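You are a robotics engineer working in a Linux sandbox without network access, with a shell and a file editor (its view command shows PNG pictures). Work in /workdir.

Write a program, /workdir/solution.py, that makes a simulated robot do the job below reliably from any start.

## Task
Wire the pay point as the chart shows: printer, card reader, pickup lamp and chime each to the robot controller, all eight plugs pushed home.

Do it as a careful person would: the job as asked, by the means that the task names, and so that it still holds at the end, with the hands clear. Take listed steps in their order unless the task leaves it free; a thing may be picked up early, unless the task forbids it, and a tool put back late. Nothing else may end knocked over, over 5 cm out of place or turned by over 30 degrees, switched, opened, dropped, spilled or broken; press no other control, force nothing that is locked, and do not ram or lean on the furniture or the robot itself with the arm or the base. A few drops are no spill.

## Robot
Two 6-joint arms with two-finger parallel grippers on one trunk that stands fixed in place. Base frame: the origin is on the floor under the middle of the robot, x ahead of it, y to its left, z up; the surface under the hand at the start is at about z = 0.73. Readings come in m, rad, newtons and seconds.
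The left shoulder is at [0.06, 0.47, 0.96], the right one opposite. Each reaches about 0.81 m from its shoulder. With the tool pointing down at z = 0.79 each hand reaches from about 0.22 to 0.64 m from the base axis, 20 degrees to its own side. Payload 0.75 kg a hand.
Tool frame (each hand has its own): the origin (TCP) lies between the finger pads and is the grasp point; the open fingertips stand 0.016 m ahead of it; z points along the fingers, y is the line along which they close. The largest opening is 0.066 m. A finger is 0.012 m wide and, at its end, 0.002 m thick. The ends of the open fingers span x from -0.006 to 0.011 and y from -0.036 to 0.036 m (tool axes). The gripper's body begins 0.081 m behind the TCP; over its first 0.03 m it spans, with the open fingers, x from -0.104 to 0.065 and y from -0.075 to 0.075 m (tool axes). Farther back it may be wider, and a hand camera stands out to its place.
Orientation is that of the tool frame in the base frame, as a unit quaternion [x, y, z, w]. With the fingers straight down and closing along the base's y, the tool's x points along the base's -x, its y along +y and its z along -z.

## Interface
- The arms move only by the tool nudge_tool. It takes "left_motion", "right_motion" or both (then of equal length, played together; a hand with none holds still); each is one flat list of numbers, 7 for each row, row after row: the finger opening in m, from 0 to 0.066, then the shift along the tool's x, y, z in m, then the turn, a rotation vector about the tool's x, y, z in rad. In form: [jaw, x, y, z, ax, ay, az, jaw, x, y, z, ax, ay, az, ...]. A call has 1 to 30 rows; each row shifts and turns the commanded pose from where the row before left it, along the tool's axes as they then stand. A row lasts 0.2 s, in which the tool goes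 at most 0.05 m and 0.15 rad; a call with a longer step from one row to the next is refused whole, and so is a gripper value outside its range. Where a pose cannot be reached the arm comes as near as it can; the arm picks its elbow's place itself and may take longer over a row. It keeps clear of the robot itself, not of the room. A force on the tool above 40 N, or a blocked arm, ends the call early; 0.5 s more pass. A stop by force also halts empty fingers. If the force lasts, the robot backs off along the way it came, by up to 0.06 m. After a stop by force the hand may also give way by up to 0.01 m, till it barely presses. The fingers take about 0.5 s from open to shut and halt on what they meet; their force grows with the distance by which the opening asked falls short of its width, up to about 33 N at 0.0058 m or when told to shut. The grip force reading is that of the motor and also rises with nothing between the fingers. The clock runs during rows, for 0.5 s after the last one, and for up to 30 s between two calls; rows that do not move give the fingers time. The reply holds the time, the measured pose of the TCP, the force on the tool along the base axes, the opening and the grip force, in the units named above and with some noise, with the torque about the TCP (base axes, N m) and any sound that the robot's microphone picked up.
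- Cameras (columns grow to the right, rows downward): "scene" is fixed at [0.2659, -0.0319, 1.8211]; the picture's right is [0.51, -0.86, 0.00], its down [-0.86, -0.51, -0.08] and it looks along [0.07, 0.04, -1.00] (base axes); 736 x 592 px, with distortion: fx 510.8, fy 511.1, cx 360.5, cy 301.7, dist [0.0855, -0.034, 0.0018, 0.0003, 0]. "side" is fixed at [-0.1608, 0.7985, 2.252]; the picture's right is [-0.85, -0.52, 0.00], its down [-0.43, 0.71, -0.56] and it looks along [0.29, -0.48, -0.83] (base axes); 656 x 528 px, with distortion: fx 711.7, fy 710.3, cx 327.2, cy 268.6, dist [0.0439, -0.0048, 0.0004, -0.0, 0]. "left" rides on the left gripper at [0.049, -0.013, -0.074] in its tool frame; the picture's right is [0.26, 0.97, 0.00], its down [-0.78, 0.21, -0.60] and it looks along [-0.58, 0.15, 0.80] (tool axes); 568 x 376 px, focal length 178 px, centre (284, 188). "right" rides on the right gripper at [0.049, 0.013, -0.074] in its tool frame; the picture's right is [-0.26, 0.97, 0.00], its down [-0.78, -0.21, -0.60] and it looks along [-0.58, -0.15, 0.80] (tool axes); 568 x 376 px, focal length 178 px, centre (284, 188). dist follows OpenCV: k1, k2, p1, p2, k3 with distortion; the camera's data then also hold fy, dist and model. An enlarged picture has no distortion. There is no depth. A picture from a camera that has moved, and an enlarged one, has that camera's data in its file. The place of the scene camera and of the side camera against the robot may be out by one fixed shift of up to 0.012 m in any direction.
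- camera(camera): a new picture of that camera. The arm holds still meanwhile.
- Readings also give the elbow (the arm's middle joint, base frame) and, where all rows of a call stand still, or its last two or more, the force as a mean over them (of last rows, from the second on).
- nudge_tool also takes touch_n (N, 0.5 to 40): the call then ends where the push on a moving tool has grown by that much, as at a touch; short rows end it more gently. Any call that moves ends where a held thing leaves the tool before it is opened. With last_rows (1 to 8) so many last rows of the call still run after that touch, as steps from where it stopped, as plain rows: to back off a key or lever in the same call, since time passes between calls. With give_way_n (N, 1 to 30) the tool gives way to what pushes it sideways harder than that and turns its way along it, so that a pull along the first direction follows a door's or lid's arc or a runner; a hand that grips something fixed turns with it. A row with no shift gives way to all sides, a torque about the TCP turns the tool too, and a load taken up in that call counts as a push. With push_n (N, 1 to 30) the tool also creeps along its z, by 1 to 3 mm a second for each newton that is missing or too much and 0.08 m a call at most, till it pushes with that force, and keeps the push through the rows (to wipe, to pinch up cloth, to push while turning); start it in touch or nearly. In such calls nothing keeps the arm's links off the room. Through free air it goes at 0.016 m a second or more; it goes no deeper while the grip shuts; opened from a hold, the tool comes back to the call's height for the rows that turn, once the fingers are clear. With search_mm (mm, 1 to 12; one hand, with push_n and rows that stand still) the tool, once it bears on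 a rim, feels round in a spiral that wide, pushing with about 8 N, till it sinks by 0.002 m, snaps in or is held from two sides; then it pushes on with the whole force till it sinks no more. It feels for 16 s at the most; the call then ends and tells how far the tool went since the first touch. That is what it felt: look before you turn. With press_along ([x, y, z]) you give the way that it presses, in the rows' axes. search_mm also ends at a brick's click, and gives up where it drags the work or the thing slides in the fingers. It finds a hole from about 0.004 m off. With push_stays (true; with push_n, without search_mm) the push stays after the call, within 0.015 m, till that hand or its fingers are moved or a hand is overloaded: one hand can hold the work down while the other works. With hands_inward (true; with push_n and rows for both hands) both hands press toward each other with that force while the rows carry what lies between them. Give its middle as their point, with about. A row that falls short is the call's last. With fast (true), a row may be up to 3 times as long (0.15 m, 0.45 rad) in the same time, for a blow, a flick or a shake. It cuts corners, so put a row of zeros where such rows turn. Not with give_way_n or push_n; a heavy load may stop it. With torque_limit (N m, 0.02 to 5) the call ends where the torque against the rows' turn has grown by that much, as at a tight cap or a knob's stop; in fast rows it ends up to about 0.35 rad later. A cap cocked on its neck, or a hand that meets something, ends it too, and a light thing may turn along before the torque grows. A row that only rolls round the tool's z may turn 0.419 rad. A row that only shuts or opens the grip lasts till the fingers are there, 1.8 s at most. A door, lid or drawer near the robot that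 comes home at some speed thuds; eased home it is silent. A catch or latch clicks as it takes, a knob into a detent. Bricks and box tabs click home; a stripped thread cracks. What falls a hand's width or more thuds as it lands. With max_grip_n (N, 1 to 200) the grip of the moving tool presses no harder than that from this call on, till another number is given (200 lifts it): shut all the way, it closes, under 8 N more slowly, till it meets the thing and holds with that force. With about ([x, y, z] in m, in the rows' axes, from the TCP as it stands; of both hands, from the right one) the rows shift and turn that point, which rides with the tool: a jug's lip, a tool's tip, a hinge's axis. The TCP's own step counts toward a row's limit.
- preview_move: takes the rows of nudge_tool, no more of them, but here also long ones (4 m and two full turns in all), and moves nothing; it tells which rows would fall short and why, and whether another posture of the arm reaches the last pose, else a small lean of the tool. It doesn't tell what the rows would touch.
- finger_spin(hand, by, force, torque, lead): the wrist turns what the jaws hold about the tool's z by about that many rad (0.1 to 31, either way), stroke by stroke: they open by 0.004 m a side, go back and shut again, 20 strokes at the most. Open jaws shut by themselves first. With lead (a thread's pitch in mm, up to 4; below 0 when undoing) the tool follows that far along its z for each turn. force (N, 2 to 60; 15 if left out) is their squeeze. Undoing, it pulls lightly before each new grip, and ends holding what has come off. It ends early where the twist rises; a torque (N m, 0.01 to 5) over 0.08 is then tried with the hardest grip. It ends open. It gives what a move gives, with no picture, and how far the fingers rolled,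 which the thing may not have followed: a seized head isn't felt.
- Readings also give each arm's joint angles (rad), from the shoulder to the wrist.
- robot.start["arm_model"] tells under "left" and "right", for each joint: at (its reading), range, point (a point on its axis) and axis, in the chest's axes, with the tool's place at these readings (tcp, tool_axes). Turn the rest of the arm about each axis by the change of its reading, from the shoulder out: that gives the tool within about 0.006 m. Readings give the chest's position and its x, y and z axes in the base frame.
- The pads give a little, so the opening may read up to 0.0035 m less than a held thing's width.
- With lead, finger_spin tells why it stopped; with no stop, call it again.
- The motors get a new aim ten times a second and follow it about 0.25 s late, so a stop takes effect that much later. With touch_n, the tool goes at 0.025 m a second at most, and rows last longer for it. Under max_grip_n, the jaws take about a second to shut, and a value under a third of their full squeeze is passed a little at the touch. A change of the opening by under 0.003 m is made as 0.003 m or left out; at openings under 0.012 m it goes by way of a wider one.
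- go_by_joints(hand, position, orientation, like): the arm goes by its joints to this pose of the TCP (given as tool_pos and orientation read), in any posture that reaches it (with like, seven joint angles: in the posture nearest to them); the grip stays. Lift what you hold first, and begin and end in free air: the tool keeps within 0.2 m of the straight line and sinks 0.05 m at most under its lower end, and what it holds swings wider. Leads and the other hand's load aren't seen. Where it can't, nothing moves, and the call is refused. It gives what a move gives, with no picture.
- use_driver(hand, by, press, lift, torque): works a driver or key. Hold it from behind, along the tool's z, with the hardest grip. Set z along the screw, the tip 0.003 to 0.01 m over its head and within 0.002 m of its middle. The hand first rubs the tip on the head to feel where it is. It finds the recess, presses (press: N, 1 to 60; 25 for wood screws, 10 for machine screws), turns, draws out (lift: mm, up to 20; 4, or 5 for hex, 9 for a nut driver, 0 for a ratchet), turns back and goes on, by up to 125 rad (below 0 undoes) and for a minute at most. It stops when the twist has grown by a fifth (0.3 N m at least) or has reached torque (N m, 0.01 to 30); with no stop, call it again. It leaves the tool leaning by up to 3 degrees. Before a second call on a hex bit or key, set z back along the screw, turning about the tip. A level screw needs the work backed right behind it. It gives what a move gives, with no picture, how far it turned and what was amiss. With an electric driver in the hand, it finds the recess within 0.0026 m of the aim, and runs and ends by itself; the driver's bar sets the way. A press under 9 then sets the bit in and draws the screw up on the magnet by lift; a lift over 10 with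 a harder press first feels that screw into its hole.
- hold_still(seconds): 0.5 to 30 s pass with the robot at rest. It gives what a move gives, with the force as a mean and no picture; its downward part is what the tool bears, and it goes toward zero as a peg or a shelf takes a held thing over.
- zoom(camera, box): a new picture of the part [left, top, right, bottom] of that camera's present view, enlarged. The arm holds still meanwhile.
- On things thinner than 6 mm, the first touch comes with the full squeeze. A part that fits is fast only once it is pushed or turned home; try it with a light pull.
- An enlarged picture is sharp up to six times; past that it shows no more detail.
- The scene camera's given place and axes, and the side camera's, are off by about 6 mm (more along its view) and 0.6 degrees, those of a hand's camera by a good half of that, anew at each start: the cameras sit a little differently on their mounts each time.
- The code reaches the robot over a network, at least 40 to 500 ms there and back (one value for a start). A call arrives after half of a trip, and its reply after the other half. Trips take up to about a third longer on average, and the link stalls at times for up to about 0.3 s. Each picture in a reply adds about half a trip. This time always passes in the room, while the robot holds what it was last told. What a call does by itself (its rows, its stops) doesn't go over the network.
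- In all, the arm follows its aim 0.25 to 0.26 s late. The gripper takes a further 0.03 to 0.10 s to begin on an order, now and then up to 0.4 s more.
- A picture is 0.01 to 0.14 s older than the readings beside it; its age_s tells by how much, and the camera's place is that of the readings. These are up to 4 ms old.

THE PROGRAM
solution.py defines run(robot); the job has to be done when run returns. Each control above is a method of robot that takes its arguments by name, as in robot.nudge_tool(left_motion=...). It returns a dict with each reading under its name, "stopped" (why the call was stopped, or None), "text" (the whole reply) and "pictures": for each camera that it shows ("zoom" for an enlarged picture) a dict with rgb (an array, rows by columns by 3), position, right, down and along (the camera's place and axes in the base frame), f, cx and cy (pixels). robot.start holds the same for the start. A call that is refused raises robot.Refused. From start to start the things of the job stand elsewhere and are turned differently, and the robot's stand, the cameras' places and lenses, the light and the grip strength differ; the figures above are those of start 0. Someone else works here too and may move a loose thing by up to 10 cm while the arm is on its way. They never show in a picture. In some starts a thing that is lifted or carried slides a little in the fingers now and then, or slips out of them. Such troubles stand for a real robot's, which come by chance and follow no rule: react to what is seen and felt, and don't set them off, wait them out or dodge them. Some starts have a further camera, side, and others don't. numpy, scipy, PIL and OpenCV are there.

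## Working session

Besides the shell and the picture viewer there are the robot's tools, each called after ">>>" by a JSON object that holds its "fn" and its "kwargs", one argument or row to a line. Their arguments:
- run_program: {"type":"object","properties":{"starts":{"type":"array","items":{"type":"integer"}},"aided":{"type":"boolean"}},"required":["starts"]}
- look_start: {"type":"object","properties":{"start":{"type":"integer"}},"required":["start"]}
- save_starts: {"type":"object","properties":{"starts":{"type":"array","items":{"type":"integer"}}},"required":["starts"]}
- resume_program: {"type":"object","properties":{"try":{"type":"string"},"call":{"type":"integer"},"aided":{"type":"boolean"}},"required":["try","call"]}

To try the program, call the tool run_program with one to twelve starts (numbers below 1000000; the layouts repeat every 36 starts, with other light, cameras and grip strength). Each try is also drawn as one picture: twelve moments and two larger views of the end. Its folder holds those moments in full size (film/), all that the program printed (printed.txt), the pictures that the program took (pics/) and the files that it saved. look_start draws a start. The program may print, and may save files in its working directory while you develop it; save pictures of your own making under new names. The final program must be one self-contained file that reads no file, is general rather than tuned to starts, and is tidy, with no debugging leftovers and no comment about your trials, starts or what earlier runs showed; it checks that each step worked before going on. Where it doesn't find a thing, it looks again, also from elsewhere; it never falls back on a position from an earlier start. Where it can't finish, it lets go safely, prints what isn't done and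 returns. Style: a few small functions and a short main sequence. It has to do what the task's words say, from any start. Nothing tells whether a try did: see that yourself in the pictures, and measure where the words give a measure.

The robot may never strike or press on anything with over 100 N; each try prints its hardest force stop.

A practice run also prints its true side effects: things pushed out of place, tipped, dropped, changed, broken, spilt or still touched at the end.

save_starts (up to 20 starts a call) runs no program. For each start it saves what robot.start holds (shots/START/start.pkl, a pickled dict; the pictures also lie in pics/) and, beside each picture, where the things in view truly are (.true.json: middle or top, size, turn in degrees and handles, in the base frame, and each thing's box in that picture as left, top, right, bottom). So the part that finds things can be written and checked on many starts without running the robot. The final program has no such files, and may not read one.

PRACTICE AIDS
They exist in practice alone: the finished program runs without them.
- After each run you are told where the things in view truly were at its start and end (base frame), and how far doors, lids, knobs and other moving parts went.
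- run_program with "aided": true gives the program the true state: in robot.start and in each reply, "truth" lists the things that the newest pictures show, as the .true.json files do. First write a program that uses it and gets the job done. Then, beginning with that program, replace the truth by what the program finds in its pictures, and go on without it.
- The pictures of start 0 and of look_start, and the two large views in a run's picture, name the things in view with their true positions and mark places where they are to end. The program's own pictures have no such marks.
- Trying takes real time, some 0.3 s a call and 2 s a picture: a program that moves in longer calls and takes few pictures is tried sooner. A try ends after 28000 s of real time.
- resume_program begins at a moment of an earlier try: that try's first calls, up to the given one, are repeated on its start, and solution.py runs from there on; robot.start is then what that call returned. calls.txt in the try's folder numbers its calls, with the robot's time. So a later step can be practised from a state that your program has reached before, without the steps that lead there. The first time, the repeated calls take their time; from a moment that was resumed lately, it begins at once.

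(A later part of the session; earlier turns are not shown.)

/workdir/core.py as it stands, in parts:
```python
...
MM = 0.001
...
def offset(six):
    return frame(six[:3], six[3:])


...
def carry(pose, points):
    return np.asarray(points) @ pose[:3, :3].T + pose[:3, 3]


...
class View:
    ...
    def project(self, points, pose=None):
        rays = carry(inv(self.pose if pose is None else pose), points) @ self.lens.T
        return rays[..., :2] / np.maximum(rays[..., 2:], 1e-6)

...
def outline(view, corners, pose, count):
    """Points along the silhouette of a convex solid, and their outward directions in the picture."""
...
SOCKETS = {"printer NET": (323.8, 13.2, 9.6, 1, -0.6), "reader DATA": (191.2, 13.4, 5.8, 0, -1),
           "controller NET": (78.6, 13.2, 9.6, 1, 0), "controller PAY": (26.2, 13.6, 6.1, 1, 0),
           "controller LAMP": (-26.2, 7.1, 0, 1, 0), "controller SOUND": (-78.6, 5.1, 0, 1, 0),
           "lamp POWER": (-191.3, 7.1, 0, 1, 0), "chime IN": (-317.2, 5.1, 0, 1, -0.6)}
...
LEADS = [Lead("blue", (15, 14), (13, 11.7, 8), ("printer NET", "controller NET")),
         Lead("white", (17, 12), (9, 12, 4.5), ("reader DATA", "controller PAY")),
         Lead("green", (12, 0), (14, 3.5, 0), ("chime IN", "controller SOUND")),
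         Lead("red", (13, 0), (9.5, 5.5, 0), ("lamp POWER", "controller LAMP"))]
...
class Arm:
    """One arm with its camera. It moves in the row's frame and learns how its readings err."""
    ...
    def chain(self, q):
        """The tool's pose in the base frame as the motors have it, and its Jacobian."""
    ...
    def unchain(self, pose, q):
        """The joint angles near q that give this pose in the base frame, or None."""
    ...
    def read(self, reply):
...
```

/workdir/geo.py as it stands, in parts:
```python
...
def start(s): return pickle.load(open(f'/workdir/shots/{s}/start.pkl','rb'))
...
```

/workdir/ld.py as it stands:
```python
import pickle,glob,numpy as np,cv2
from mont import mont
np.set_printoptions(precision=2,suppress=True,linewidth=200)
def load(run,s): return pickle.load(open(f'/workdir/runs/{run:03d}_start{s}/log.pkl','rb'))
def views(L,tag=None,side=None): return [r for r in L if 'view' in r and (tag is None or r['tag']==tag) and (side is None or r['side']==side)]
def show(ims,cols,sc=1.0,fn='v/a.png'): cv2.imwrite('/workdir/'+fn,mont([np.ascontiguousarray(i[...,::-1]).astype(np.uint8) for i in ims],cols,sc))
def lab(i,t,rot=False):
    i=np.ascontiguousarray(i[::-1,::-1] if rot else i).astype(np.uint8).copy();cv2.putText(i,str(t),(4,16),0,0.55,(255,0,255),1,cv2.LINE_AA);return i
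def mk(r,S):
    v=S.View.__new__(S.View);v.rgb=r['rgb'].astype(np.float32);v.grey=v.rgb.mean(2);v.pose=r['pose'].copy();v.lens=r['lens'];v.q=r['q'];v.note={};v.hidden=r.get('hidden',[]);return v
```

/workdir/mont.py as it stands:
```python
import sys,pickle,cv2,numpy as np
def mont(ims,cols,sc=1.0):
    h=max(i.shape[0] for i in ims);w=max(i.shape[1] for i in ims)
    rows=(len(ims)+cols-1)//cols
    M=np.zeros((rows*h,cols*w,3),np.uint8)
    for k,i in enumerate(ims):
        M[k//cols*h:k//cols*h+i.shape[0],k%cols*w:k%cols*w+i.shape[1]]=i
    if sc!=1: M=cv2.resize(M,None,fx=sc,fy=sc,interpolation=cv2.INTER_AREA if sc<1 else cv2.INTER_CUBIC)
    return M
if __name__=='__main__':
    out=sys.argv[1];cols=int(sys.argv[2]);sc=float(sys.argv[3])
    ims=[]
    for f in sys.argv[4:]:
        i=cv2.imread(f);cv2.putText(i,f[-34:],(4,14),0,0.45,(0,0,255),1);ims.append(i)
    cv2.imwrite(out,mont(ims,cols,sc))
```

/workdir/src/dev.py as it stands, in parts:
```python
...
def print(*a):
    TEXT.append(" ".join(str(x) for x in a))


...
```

View /workdir/runs/009_start0/film.png

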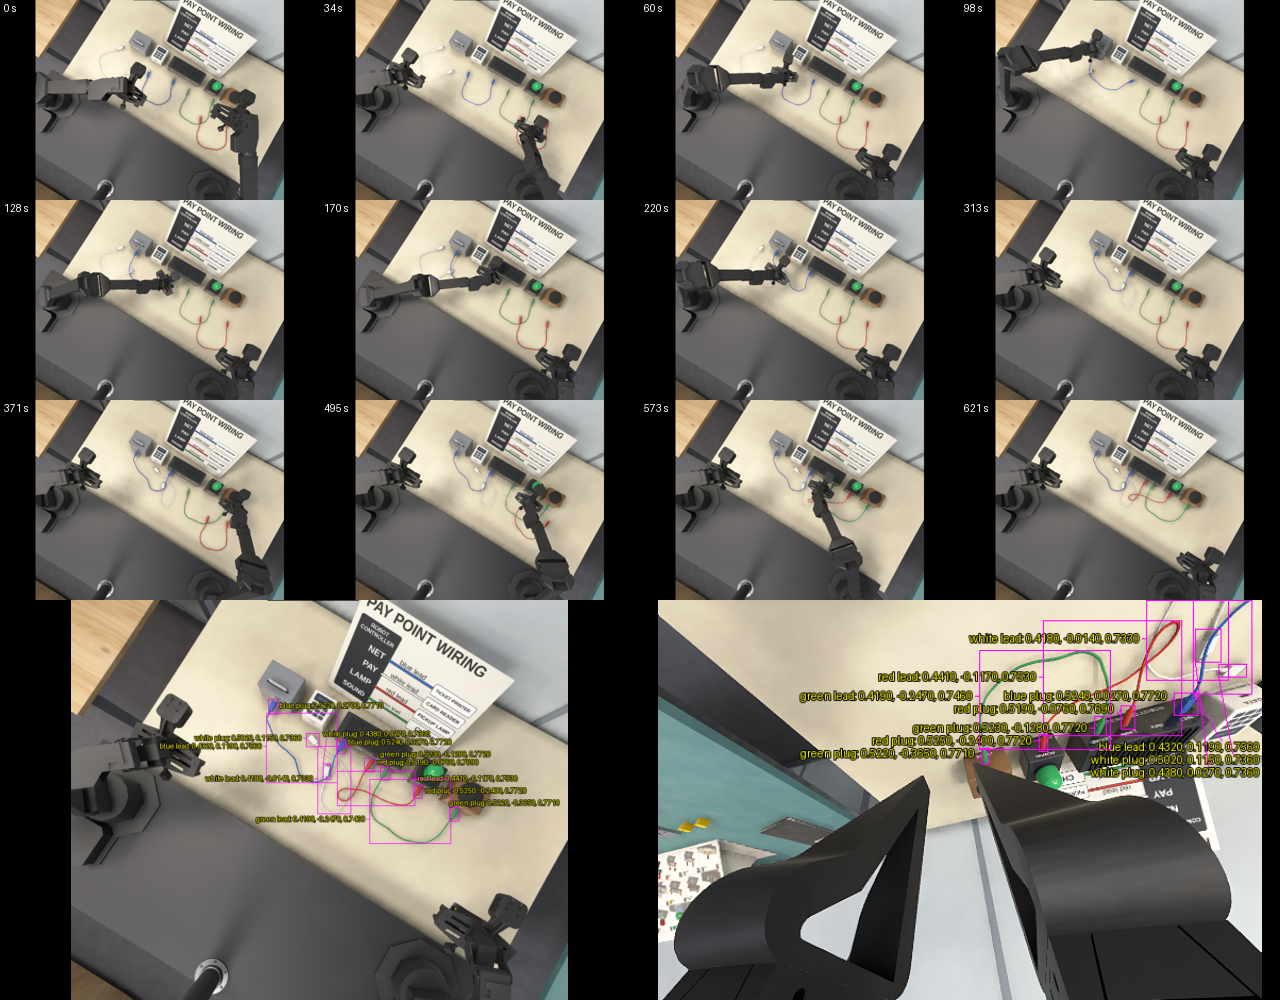

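```bash
cd /workdir && cat > lg.sh <<'E'
#!/bin/bash
# lg.sh run start regex
sed -e "s/np.float64//g; s/array//g; s/'stops so far[^']*'//; s/'stopped in row[^']*'//; s/[(),']//g; s/  */ /g; s/\[ /[/g; s/ \]/]/g; s/\[\]//" runs/$(printf %03d $1)_start$2/log.txt | grep -E "${3:-.}" | cut -c1-${4:-200}
E
chmod +x lg.sh; ./lg.sh 9 0 '===|gap 2 |gap -5|push|search|^ \[\[' | sed -n '31,200p' | sed -e 's/\] \[[^]]*\] F/] F/'; ./lg.sh 9 5 '===|gap 2 |gap -5|push|search|^ \[\[' | sed -e 's/\] \[[^]]*\] F/] F/'
```

```text
 gap 2 n 175 [-3.05 -0.35 -0.75 -0.65 5.58 -6.42] F [-3. -0.3 0.2] w 0.0107 
 gap -5 n 177 [-0.4 0.54 -2.18 -2.76 13.58 5.4] F [-11.8 -1.4 6.3] w 0.0107 
 search n 178 [8.38 -0.13 -1.2 -2.66 37.54 7.75] F [-4.4 0.3 6.] w 0.0107 [the right tool went since the first touch: [0.0094 -0.0006 0.0017]]
 push 10 n 179 [8.6 -0.14 -1.94 -5.49 51.8 3.32] F [-12.1 -2.2 8.1] w 0.0106 
 push 15 n 180 [8.89 -0.12 -2.3 -9.56 59.81 4.72] F [-18.9 -3.3 11.5] w 0.0107 
 push 20 n 181 [9.66 -0.13 -3.91 -11.29 70.01 4.49] F [-22.8 -4.6 14.] w 0.0107 
 push 25 n 182 [16.38 -0.19 -8.54 -13.69 84.04 8.28] F [-32.1 -6.8 12.4] w 0.0106 
 push 30 n 183 [16.38 -0.19 -8.54 -13.69 84.04 8.28] F [-32.5 -4.8 14.1] w 0.0106 
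 held pushed 1.00 [-8.07 0.02 6.54 0.32 -155.44 -12.82] [-4.63 -0.09 6.86]
 [[0.485 -0.127 0.736] -72.0 90 [0.522 -0.365 0.771] -90.0 94]
===== green controller SOUND
 gap 2 n 215 [-1.96 -0.19 0.06 -4.69 0.6 -0.6] F [-1.9 -0.4 0.5] w 0.0103 
 gap -5 n 217 [-0.01 1.52 -0.78 -3.37 9.12 -4.34] F [-9.6 -6. 5.6] w 0.0103 
 search n 218 [9.41 0.27 -0.7 -14.4 61.32 2.99] F [-1.4 -1. 4.2] w 0.0104 [the right tool went since the first touch: [0.0103 -0.0011 0.0018]]
 push 10 n 219 [10.01 0.27 -1.97 -30.94 75.61 -3.56] F [-10.6 -5.2 8.6] w 0.0104 
 push 15 n 220 [10.3 0.34 -2.41 -35.18 83.77 -2.64] F [-16.1 -8.5 11.] w 0.0104 
 push 20 n 221 [10.62 0.26 -2.99 -36.42 90.02 -5.04] F [-24.6 -14.1 12.9] w 0.0105 
 push 25 n 222 [17.87 0.08 -7.17 -40.62 96.06 -4.06] F [-24.9 -15.9 11.1] w 0.0104 
 push 30 n 223 [17.55 -0.25 -7.32 -54.42 110.27 -5.7] F [-2.9 -2.2 6.5] w 0.0104 
 held pushed 0.92 [-9.22 0.03 5.54 2.13 -155.71 -15.79] [-1.77 0.01 10.04]
 [[0.523 -0.128 0.771] -91.0 93 [0.522 -0.365 0.771] -90.0 91]
===== red lamp POWER
 gap 2 n 254 [-2.41 -1.67 -0.31 2.63 2.24 -0.74] F [-2.3 -1.3 1.4] w 0.0116 
 gap -5 n 256 [1.95 -0.04 0.59 -4.68 8.19 -4.09] F [-10.5 -4.4 7.3] w 0.0116 
 search n 257 [8.83 0.04 0. -12.1 63.8 14.85] F [-2.3 -1.2 5.7] w 0.0116 [the right tool went since the first touch: [0.0076 -0.0003 0.0009] heard: snap]
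 held pushed 1.00 [-0.83 0.08 0.82 0.74 -30.74 -4.92] [-10.07 0.02 15.44]
 [[0.525 -0.24 0.773] -89.0 88 [0.439 -0.427 0.737] -100.0 90]
===== red controller LAMP
 gap 2 n 288 [-2.31 -0.03 -0.27 -3.5 -0.52 -2.96] F [-3. -2. 0.5] w 0.0116 
 gap -5 n 290 [-0.14 1.18 -0.9 -1.9 9.26 -0.45] F [-10.9 -7. 5.] w 0.0116 
 search n 291 [4.12 0.47 -3.58 -10.79 43.75 11.51] F [-9.9 -3.8 -1.5] w 0.0116 [the right tool went since the first touch: [0.0047 -0.0009 -0.0016]]
 push 10 n 292 [4.21 0.58 -3.74 -13.23 45.66 12.93] F [-11.9 -4.1 1.8] w 0.0116 
 push 15 n 293 [4.26 0.6 -3.93 -18.92 51.97 11.4] F [-17.3 -9.2 5.7] w 0.0116 
 push 20 n 294 [4.52 0.9 -4.58 -24.64 56.38 9.88] F [-21.8 -12.1 6.5] w 0.0117 
 push 25 n 295 [9.02 0.89 -9.46 -30.2 70.17 8.4] F [-28.3 -17.4 6.7] w 0.0118 
 push 30 n 296 [16. -0.23 -12.09 -44.79 88.38 2.56] F [-3. -3.2 4.9] w 0.0092 
 held pushed 0.99 [-14.32 0.01 10.16 1.63 -249.36 -16.18] [-3.87 0.09 1.54]
 [[0.525 -0.24 0.772] -90.0 89 [0.519 -0.076 0.768] -89.0 99]
===== blue printer NET
 gap 2 n 42 [-2.08 -0.11 -0.45 -3.11 3.38 -0.35] F [-2.8 1.6 0.2] w 0.0138 
 gap -5 n 44 [2.39 -0.23 -0.02 5.06 3.57 -0.68] F [-5.5 2.3 3.1] w 0.0138 
 search n 45 [13.1 -0.44 -0.89 18.09 33.83 -2.43] F [-1.5 -0.2 1.7] w 0.0138 [the left tool went since the first touch: [0.0098 -0.0001 0.0002] heard: snap]
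 held pushed 0.97 [-1.21 -0.32 1.11 -1.16 -12.53 -1.32] [-11.93 -0.29 15.63]
 [[0.422 -0.032 0.737] -140.0 90 [0.527 0.272 0.772] -90.0 90]
===== blue controller NET
 gap 2 n 77 [-2.9 0.39 0.52 2.17 3.54 -0.44] F [-3.7 3.7 0.7] w 0.0138 
 gap -5 n 79 [0.83 -1.02 -1.6 2.29 3.84 5.87] F [-9.9 8.1 5.2] w 0.0138 
 search n 80 [6.27 -0.88 -1.57 13.93 24.19 -14.04] F [-0.3 1.3 1.2] w 0.0138 [the left tool went since the first touch: [0.0058 0.0006 0.0004]]
 push 10 n 81 [6.5 -0.77 -1.96 28.94 46.15 -3.49] F [-11.1 8.1 7.5] w 0.0138 
 push 15 n 82 [6.91 -0.81 -3.32 33.91 54.78 -0.] F [-16.9 14.1 8.8] w 0.014 
 push 20 n 83 [7.85 -1.1 -4.13 39.48 61.48 1.6] F [-21.7 16.6 9.4] w 0.014 
 push 25 n 84 [7.76 -1.03 -4.58 45.78 70.11 7.62] F [-0.6 -0.6 4.5] w 0.0143 
 push 30 n 85 [11.18 -0.11 -7.11 63.8 98.17 21.17] F [3.6 -3.1 1.4] w 0.0143 
 held pushed 0.93 [-6.15 0.01 5.18 -33.03 -171.02 25.27] [-7.54 -0. 12.47]
 [[0.521 0.027 0.77] -87.0 96 [0.527 0.272 0.772] -90.0 90]
===== white reader DATA
 gap 2 n 116 [-1.82 -0.33 1. 0.35 3.84 0.68] F [-2.7 2. 1.3] w 0.0159 
 gap -5 n 118 [-0.26 -2.1 -2.7 4.44 12.23 -2.93] F [-9.7 4.2 1.2] w 0.0159 
 search n 119 [0.45 -0.72 -8.75 12.42 45.41 -36.34] F [-14.6 2.8 -2.3] w 0.0159 [the left tool went since the first touch: [0.001 0.002 -0.0049]]
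 push 10 n 120 [0.65 -0.92 -8.45 12.42 45.42 -36.34] F [-14.7 1.7 -0.4] w 0.0159 
 held pushed 0.81 [-0.41 0.7 -5.79 -14.47 221.89 23.4] [-14.9 -0.19 22.19]
 [[0.516 0.14 0.762] -90.0 74 [0.396 0.242 0.736] -96.0 90]
===== white controller PAY
===== green chime IN
 gap 2 n 176 [-2.25 -1.87 -0.72 -2.64 7.3 -1.8] F [-1.8 -0.2 1.6] w 0.0105 
 gap -5 n 178 [3.09 -0.14 -0.68 -7.98 2.99 5.41] F [-4.5 -1.6 2.3] w 0.0105 
 push 10 n 179 [8.71 -0.22 -2.6 -10.23 17.02 -5.19] F [-13.9 -2.1 7.2] w 0.0108 
 push 15 n 180 [9.28 -0.26 -3.9 -12.36 27.16 -5.62] F [-18.3 -3.5 10.1] w 0.0108 
 push 20 n 181 [14.45 -0.34 -7.3 -14.52 37.28 -6.05] F [-19.8 -3.9 9.8] w 0.0108 
 push 25 n 182 [18.93 -0.4 -9.78 -24.91 53.25 4.2] F [-30.1 -6.3 15.1] w 0.0105 
 push 30 n 183 [18.93 -0.4 -9.78 -24.91 53.25 4.2] F [-33.9 -7. 14.7] w 0.0105 
 held pushed 0.91 [-10.31 -0.08 6.71 1.2 -106.41 -20.12] [-2.74 -0.05 6.96]
 [[0.486 -0.106 0.736] -74.0 90 [0.521 -0.365 0.771] -90.0 94]
===== green controller SOUND
 gap 2 n 213 [-1.97 -0.35 -0.74 -1.41 2.21 -2.06] F [-2.2 -2.2 0.7] w 0.0108 
 gap -5 n 215 [2.88 0.28 -0.75 -4.44 -0.37 1.31] F [-5. -2.8 2.7] w 0.0108 
 push 10 n 216 [7.89 0.71 -1.71 -11.65 8.1 -2.93] F [-12.7 -7.4 5.6] w 0.0108 
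 push 15 n 217 [8.52 0.63 -2.2 -16.97 13.71 -6.55] F [-18.3 -10.2 9.4] w 0.0108 
 push 20 n 218 [9.95 0.54 -3.79 -23.38 19.85 -6.37] F [-22.5 -14.1 13.2] w 0.0108 
 push 25 n 219 [16.46 0.19 -7.63 -27.37 27.82 -7.54] F [-22.5 -13.4 9.5] w 0.0111 
 push 30 n 220 [18.87 -0.23 -9.18 -44.63 41.96 -6.38] F [-2.8 -0.7 6.1] w 0.0108 
 held pushed 0.88 [-11.11 -0.18 6.63 1.58 -109.33 -30.39] [-1.79 0.02 8.33]
 [[0.522 -0.127 0.77] -92.0 94 [0.521 -0.365 0.771] -91.0 92]
===== red lamp POWER
 gap 2 n 251 [-2.68 0.86 0.42 0.97 -0.32 2.12] F [-2.7 -2.4 0.9] w 0.0116 
 gap -5 n 253 [2.41 -0.27 -1.14 -0.08 9.71 -4.18] F [-8.6 -4.2 5.6] w 0.0116 
 search n 254 [9.6 -0.27 -1.25 -15.33 75.82 13.37] F [-1.5 -0.8 5.3] w 0.0116 [the right tool went since the first touch: [0.0082 -0.0003 0.0017] heard: snap]
 held pushed 1.00 [-1.22 0.23 0.47 0.42 6.87 1.47] [-10. 0.09 16.13]
 [[0.524 -0.24 0.774] -89.0 86 [0.316 -0.333 0.737] -130.0 90]
===== red controller LAMP
 gap 2 n 282 [-1.96 -1.81 0.26 0.5 1.51 -2.25] F [-3.4 -3.1 0.5] w 0.0113 
 gap -5 n 284 [0.77 0.35 -0.85 -5.48 8.96 -3.88] F [-10.3 -7.1 5.7] w 0.0113 
 search n 285 [5.55 0.33 -1.52 -11.51 45.81 6.68] F [-7.4 -1.4 0.1] w 0.0116 [the right tool went since the first touch: [0.0053 -0.0003 0.0003]]
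 push 10 n 286 [5.62 0.31 -1.5 -17.3 48.11 5.] F [-14. -6.4 3.] w 0.0116 
 push 15 n 287 [9.93 0.55 -2.01 -25.78 55.54 4.76] F [-20.7 -12.6 5.4] w 0.0116 [heard: snap]
 held pushed 1.00 [-0.33 -0.09 1.01 -0.01 -58.58 -5.] [-9.26 -0.16 18.91]
 [[0.524 -0.24 0.773] -90.0 88 [0.525 -0.076 0.772] -90.0 90]
```

```bash
cd /workdir && cat > stiff.py <<'E'
from ld import *
import core as S,geo,sys
from core import *
import matplotlib
E
python stiff.py 2>&1 | tail -1; cat > stiff.py <<'E'
from ld import *
import core as S,geo,sys
from core import *
class R: pass
def series(run,s,side):
    r=R();r.start=geo.start(s);a=Arm(r,side,None);L=load(run,s)
    cmd=a.chain(a.q)[0];out=[];ok=True
    for c in L:
        if c.get('call')!='nudge_tool' or side+'_motion' not in c['args']: continue
        for row in np.reshape(c['args'][side+'_motion'],(-1,7)): cmd=cmd@offset(row[1:])
        a.read(c['reply']);pose,J=a.chain(a.q)
        if 'push_n' in c['args'] or c['reply']['stopped']: break
        qc=a.unchain(cmd,a.q)
        if qc is None: continue
        W=np.r_[c['reply'][side+'_ft_force'],c['reply'][side+'_torque']]
        out.append((qc-a.q,-J.T@W,c['n']))
    return [np.array(x) for x in zip(*out)]
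if __name__=='__main__':
  for run,s in((7,0),(7,5),(8,0),(8,5),(9,0),(9,5),(6,1),(6,2),(6,3)):
    for side in('left','right'):
        lag,tau,n=series(run,s,side);res=[]
        for j in range(6):
            A=np.c_[lag[:,j],np.ones(len(lag))];k=np.linalg.lstsq(A,tau[:,j],rcond=None)[0]
            res.append('%6.1f %5.2f (%.2f|%.2f)'%(*k,np.std(tau[:,j]-A@k),np.std(tau[:,j])))
        print(run,s,side[0],len(lag),' '.join(res))
E
python stiff.py
```

```text
ModuleNotFoundError: No module named 'matplotlib'
7 0 l 36   13.9  0.05 (0.33|0.34)   47.9  0.29 (1.10|1.28)   65.9  0.00 (0.42|0.71)    1.3  0.03 (0.08|0.08)    6.3 -0.04 (0.37|0.38)    1.0 -0.01 (0.02|0.03)
7 0 r 82   28.0 -0.12 (0.38|0.44)   26.3 -0.07 (0.68|0.76)  110.4 -0.31 (1.06|1.65)    6.2  0.00 (0.13|0.15)   62.3  0.12 (0.57|0.77)   -0.2 -0.00 (0.03|0.03)
7 5 l 38   10.0  0.03 (0.29|0.29)   11.0 -0.10 (0.36|0.39)   65.8 -0.11 (0.36|0.74)    0.4 -0.01 (0.09|0.09)   -6.3 -0.01 (0.40|0.40)    0.2 -0.01 (0.03|0.03)
7 5 r 89    4.5  0.00 (0.29|0.29)   21.7 -0.31 (0.86|0.90)  127.6 -0.45 (1.02|1.87)    1.5 -0.03 (0.12|0.12)   84.1  0.15 (0.62|0.89)    0.3 -0.01 (0.03|0.03)
8 0 l 48    4.9  0.03 (0.21|0.21)   31.2  0.04 (0.30|0.48)   43.6  0.01 (0.40|0.53)    2.6  0.05 (0.09|0.09)   -4.2  0.04 (0.31|0.31)    1.6 -0.01 (0.03|0.03)
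8 0 r 44    8.3 -0.01 (0.21|0.22)   27.4  0.06 (0.28|0.42)   41.5 -0.08 (0.40|0.50)    3.2 -0.00 (0.11|0.11)    9.7  0.05 (0.27|0.27)    1.5 -0.01 (0.02|0.03)
8 5 l 55    8.5  0.01 (0.31|0.31)   18.2  0.02 (0.48|0.54)   49.1  0.03 (0.65|0.78)   -2.0 -0.00 (0.12|0.12)   24.8  0.11 (0.52|0.53)    3.0 -0.01 (0.03|0.03)
8 5 r 45   11.3 -0.01 (0.18|0.19)   19.3 -0.07 (0.32|0.36)   53.5  0.11 (0.37|0.55)   -0.4 -0.01 (0.12|0.12)   -2.9  0.04 (0.27|0.27)    1.4 -0.00 (0.03|0.03)
9 0 l 23    4.9  0.04 (0.24|0.24)   27.9 -0.03 (0.29|0.39)   34.5 -0.33 (0.54|0.62)    3.8  0.01 (0.07|0.08)   12.3 -0.13 (0.36|0.37)    0.4 -0.01 (0.02|0.03)
9 0 r 24   29.0 -0.03 (0.39|0.45)   47.2  0.22 (0.71|0.82)   61.7 -0.57 (0.69|0.86)    2.8 -0.06 (0.09|0.09)   35.1  0.01 (0.41|0.48)    1.5  0.01 (0.03|0.03)
9 5 l 22    4.8 -0.03 (0.27|0.27)   17.4  0.04 (0.44|0.48)   60.0  0.02 (0.44|0.77)    2.0 -0.02 (0.10|0.10)  -27.5 -0.09 (0.44|0.46)    1.2 -0.01 (0.03|0.03)
9 5 r 26   30.4  0.15 (0.24|0.31)    9.8 -0.01 (0.23|0.24)   86.7 -0.00 (0.45|0.73)    2.2  0.01 (0.07|0.07)   17.5 -0.05 (0.38|0.39)    0.3 -0.02 (0.02|0.02)
6 1 l 5   38.2  0.03 (0.13|0.18)   19.0 -0.03 (0.18|0.26)   41.6  0.24 (0.20|0.48)   -9.0 -0.01 (0.11|0.13)  -46.4  0.05 (0.26|0.29)    2.0  0.03 (0.01|0.02)
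6 1 r 5   -5.6 -0.09 (0.05|0.06)   18.0 -0.12 (0.18|0.21)   37.8  0.12 (0.24|0.48)   18.9 -0.09 (0.05|0.09)  -16.8  0.06 (0.23|0.25)    0.5  0.00 (0.01|0.01)
6 2 l 5   71.3  0.16 (0.24|0.38)    9.3  0.05 (0.43|0.44)   52.0  0.28 (0.45|0.79)    1.6  0.07 (0.15|0.15)  -18.3  0.09 (0.35|0.36)    0.3  0.02 (0.03|0.03)
6 2 r 5    4.5 -0.02 (0.14|0.14)   11.8 -0.19 (0.23|0.26)   34.1  0.00 (0.25|0.46)    2.2  0.01 (0.08|0.08)    2.7  0.03 (0.17|0.17)   -4.5  0.06 (0.01|0.03)
6 3 l 5    4.2  0.12 (0.20|0.20)   12.6  0.02 (0.22|0.25)   41.7  0.14 (0.30|0.57)   -1.2  0.01 (0.10|0.10)  -32.7  0.03 (0.27|0.33)    0.1  0.02 (0.03|0.03)
6 3 r 5   57.5  0.05 (0.19|0.38)    9.0  0.12 (0.18|0.19)   35.3  0.24 (0.35|0.54)    7.9  0.12 (0.03|0.07)  -21.4  0.05 (0.23|0.28)   -0.5  0.01 (0.01|0.01)
```

```bash
cd /workdir && cat > stiff2.py <<'E'
from stiff import *
for run,s in((7,0),(7,5)):
  for side in('left','right'):
    r=R();r.start=geo.start(s);a=Arm(r,side,None);L=load(run,s)
    cmd=a.chain(a.q)[0]
    for c in L:
        if c.get('call')!='nudge_tool' or side+'_motion' not in c['args']: continue
        for row in np.reshape(c['args'][side+'_motion'],(-1,7)): cmd=cmd@offset(row[1:])
        a.read(c['reply']);pose,J=a.chain(a.q)
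        if c['reply']['stopped'] or 'push_n' in c['args']: cmd=pose;print('reset',c['n'],c['reply']['stopped']);continue
        qc=a.unchain(cmd,a.q)
        W=np.r_[c['reply'][side+'_ft_force'],c['reply'][side+'_torque']]
        if norm(W[:3])>7 and qc is not None: print(s,side[0],c['n'],W[:3],'lag',((qc-a.q)*1000).round(0),'tau',-J.T@W)
E
python stiff2.py | cut -c1-170
```

```text
0 l 30 [-6.5  2.7 13.5] lag [ -9.  16.  13. -23. -12.  21.] tau [-1.16  5.59  1.1  -0.03 -0.67  0.01]
0 l 31 [-2.4  0.5 10.4] lag [ -9.  17.  11. -18.  -4.  17.] tau [-0.6   4.81  1.86  0.23 -0.2   0.01]
reset 60 None
0 l 64 [-5.5 -3.8 -7.7] lag [  3.  -9.  18.  -3. -10.   1.] tau [-2.88 -4.6  -3.63 -0.93 -0.79  0.02]
0 l 83 [-4.3  4.3 10.6] lag [ 32.  17.  43.  59. -18. -17.] tau [-0.08  5.38  1.67  0.16 -0.09 -0.01]
0 l 84 [-3.2  2.9  6.7] lag [ 42.  15.  46.  57. -13. -11.] tau [-0.25  3.29  0.89  0.09 -0.09  0.03]
0 l 118 [-8.9  6.7  3.2] lag [ 22.   4.  33.  29. -13.  -3.] tau [-0.98  0.15 -1.89 -0.5  -1.61 -0.07]
0 l 119 [-9.4  5.3  2.6] lag [ 15.   6.  27.  28. -10.  -5.] tau [-1.89 -0.13 -1.88 -0.69 -1.39 -0.04]
0 l 120 [-11.2   6.8   2.7] lag [  8.   2.  31.  21. -14.  -2.] tau [-2.06 -0.52 -2.48 -0.86 -1.8  -0.05]
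0 l 121 [-14.4   7.2   2.9] lag [  2.  -3.  36.  16. -21.  -2.] tau [-3.33 -0.77 -2.94 -1.23 -2.04 -0.13]
0 r 178 [-9.1 -0.3  2. ] lag [-10.   7. -15. -28. -12.  19.] tau [-0.78 -0.72 -3.16 -0.29 -1.42 -0.03]
0 r 179 [-13.1  -1.2   4.3] lag [-13.   7. -21. -25. -19.  13.] tau [-0.77 -0.38 -4.21 -0.35 -2.   -0.04]
0 r 180 [-16.5  -1.    4.3] lag [-15.   6. -28. -25. -20.  14.] tau [-1.21 -1.1  -5.64 -0.51 -2.64 -0.05]
0 r 181 [-18.6  -2.6   4.7] lag [-17.   3. -33. -24. -26.  12.] tau [-0.68 -1.4  -6.54 -0.48 -3.12 -0.07]
0 r 182 [-20.3  -1.6   2.4] lag [-19.  -3. -36. -23. -28.   7.] tau [-1.34 -2.79 -7.71 -0.63 -3.46 -0.04]
0 r 186 [-14.9  -1.    2.3] lag [-17. -13. -16. -34. -38.  22.] tau [-1.06 -1.93 -5.63 -0.48 -2.62 -0.03]
0 r 187 [-9.1  1.1  0.7] lag [-14. -21.  -7. -32. -29.  25.] tau [-1.43 -1.48 -3.5  -0.39 -1.53  0.01]
reset 239 stopped in row 3 (right hand): it sank and bears again, or is held from two sides; the commanded pose is now the measured one
0 r 244 [ 8.7  5.5 -1.8] lag [ 11. -10.  12.  15.  16.  -0.] tau [0.31 0.77 2.94 0.7  1.48 0.13]
reset 62 None
5 l 66 [-8.1 -0.1  2.1] lag [ 3. -9.  6.  8. 14. -1.] tau [-1.71 -0.21 -2.22 -0.45 -1.   -0.01]
5 l 118 [-6.   4.5  1.6] lag [  6.   7. -14.  44.  17. -25.] tau [-0.63 -0.28 -1.56 -0.37 -1.09  0.  ]
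5 l 120 [-8.3  6.4  1.7] lag [ -2.  11. -22.  42.  17. -24.] tau [-0.77 -0.7  -2.3  -0.57 -1.55 -0.04]
5 l 121 [-14.2  11.2   6.3] lag [ -7.   9. -16.  39.   1. -28.] tau [-1.13  0.92 -2.76 -0.69 -2.66 -0.11]
5 l 122 [-14.4  13.2   7.1] lag [ -8.  10. -17.  37.  -0. -25.] tau [-0.24  1.15 -2.89 -0.52 -3.03 -0.14]
5 l 123 [-20.3  15.    9.4] lag [-12.  16. -26.  33.  -5. -23.] tau [-1.99  1.68 -3.52 -0.95 -3.7  -0.16]
5 l 124 [-24.   18.7  11.2] lag [-17.  21. -36.  32.  -9. -30.] tau [-1.89  1.9  -4.3  -1.14 -4.57 -0.23]
5 l 128 [-16.6  10.5  10. ] lag [-11.   7.  -7.  25. -18. -16.] tau [-2.33  2.93 -1.8  -0.74 -2.81 -0.16]
5 l 129 [-12.3   5.7  10.6] lag [ -6.   1.  -1.  31.  -9. -17.] tau [-2.64  4.53  0.25 -0.4  -1.53 -0.17]
5 r 184 [-8.  -1.8  2.9] lag [  3.  13. -12. -16.  -5.   8.] tau [-0.01 -0.02 -2.51 -0.13 -1.24 -0.03]
5 r 185 [-9.9 -3.1  3.8] lag [  2.   9. -16. -14.  -6.   3.] tau [ 0.45 -0.04 -3.22 -0.14 -1.68 -0.08]
5 r 186 [-12.6  -3.5   3.8] lag [ -1.  10. -21. -18. -15.   3.] tau [ 0.31 -0.52 -4.31 -0.18 -2.16 -0.06]
5 r 187 [-13.   -3.1   2.5] lag [ -1.   6. -25. -20. -17.   5.] tau [ 0.09 -1.26 -4.83 -0.28 -2.31 -0.07]
5 r 188 [-14.9  -3.1   1.1] lag [ -2.   2. -26. -20. -25.   7.] tau [-0.1  -2.3  -5.96 -0.35 -2.74 -0.07]
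5 r 189 [-15.4  -4.5  -0.4] lag [ -3.  -1. -30. -21. -24.   4.] tau [ 0.51 -3.15 -6.66 -0.32 -3.   -0.1 ]
5 r 190 [-17.2  -3.7  -1.2] lag [ -4.  -2. -36. -18. -24.  -0.] tau [-0.04 -3.88 -7.53 -0.45 -3.32 -0.1 ]
5 r 191 [-18.3  -5.6  -0.4] lag [ -6.  -1. -42. -16. -26.  -4.] tau [ 0.69 -3.84 -7.97 -0.32 -3.65 -0.06]
5 r 195 [-13.8  -2.4  -0.8] lag [ -3. -11. -23. -22. -34.   5.] tau [-0.32 -3.23 -6.13 -0.41 -2.79 -0.04]
5 r 196 [-10.3  -2.2   0.2] lag [ -1. -20. -10. -19. -29.   9.] tau [ 0.01 -2.06 -4.42 -0.29 -2.08 -0.08]
reset 249 stopped in row 3 (right hand): it sank and bears again, or is held from two sides; the commanded pose is now the measured one
5 r 254 [ 8.7  5.5 -2.9] lag [ 10. -12.  18.   7.   8.   8.] tau [0.33 0.12 2.6  0.54 1.43 0.1 ]
```

```bash
cd /workdir && cat > t6.py <<'E'
from ld import *
import core as S,sys
from core import *
run,s=int(sys.argv[1]),int(sys.argv[2]);tags=sys.argv[3].split(',');cols=sys.argv[4].split(',')
L=load(run,s);ims=[]
for r in views(L):
    t=r['tag'].split()
    if len(t)==2 and t[0] in tags and t[1] in cols and 'plug' in r:
        lead=[l for l in LEADS if l.colour==t[1]][0];v=mk(r,S);P=r['plug'];c=v.project(carry(P,[-0.004,0,0.002]))
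        k=2;i=cv2.resize(cv2.getRectSubPix(r['rgb'],(200,230),tuple(map(float,c))),None,fx=k,fy=k,interpolation=cv2.INTER_CUBIC)
        f=lambda X:((v.project(X)-c+[99.5,114.5])*k+(k-1)/2)
        for part in(lead.body,lead.tip):
            for u in f(carry(P,outline(v,part,P,50)[0])): cv2.circle(i,tuple((u*16).round().astype(int).tolist()),12,(255,0,255),-1,cv2.LINE_AA,4)
        for y,w,h,_,_ in SOCKETS.values():
            an=np.arange(12)*np.pi/6
            pts=np.c_[0*an,y+w/2*np.cos(an),42+w/2*np.sin(an)] if not h else np.array([[0,y+a*w/2,42+b*h/2] for a in(-1,1) for b in(-1,1)])
            for u in f(pts*MM):
                if abs(u).max()<2000: cv2.circle(i,tuple((u*16).round().astype(int).tolist()),14,(0,255,255),-1,cv2.LINE_AA,4)
        ims.append(lab(i,(r['view'],r['tag']),1))
show(ims[:12],4)
E
python t6.py 9 0 standoff,close white,green,red
```

```text
(no output)
```

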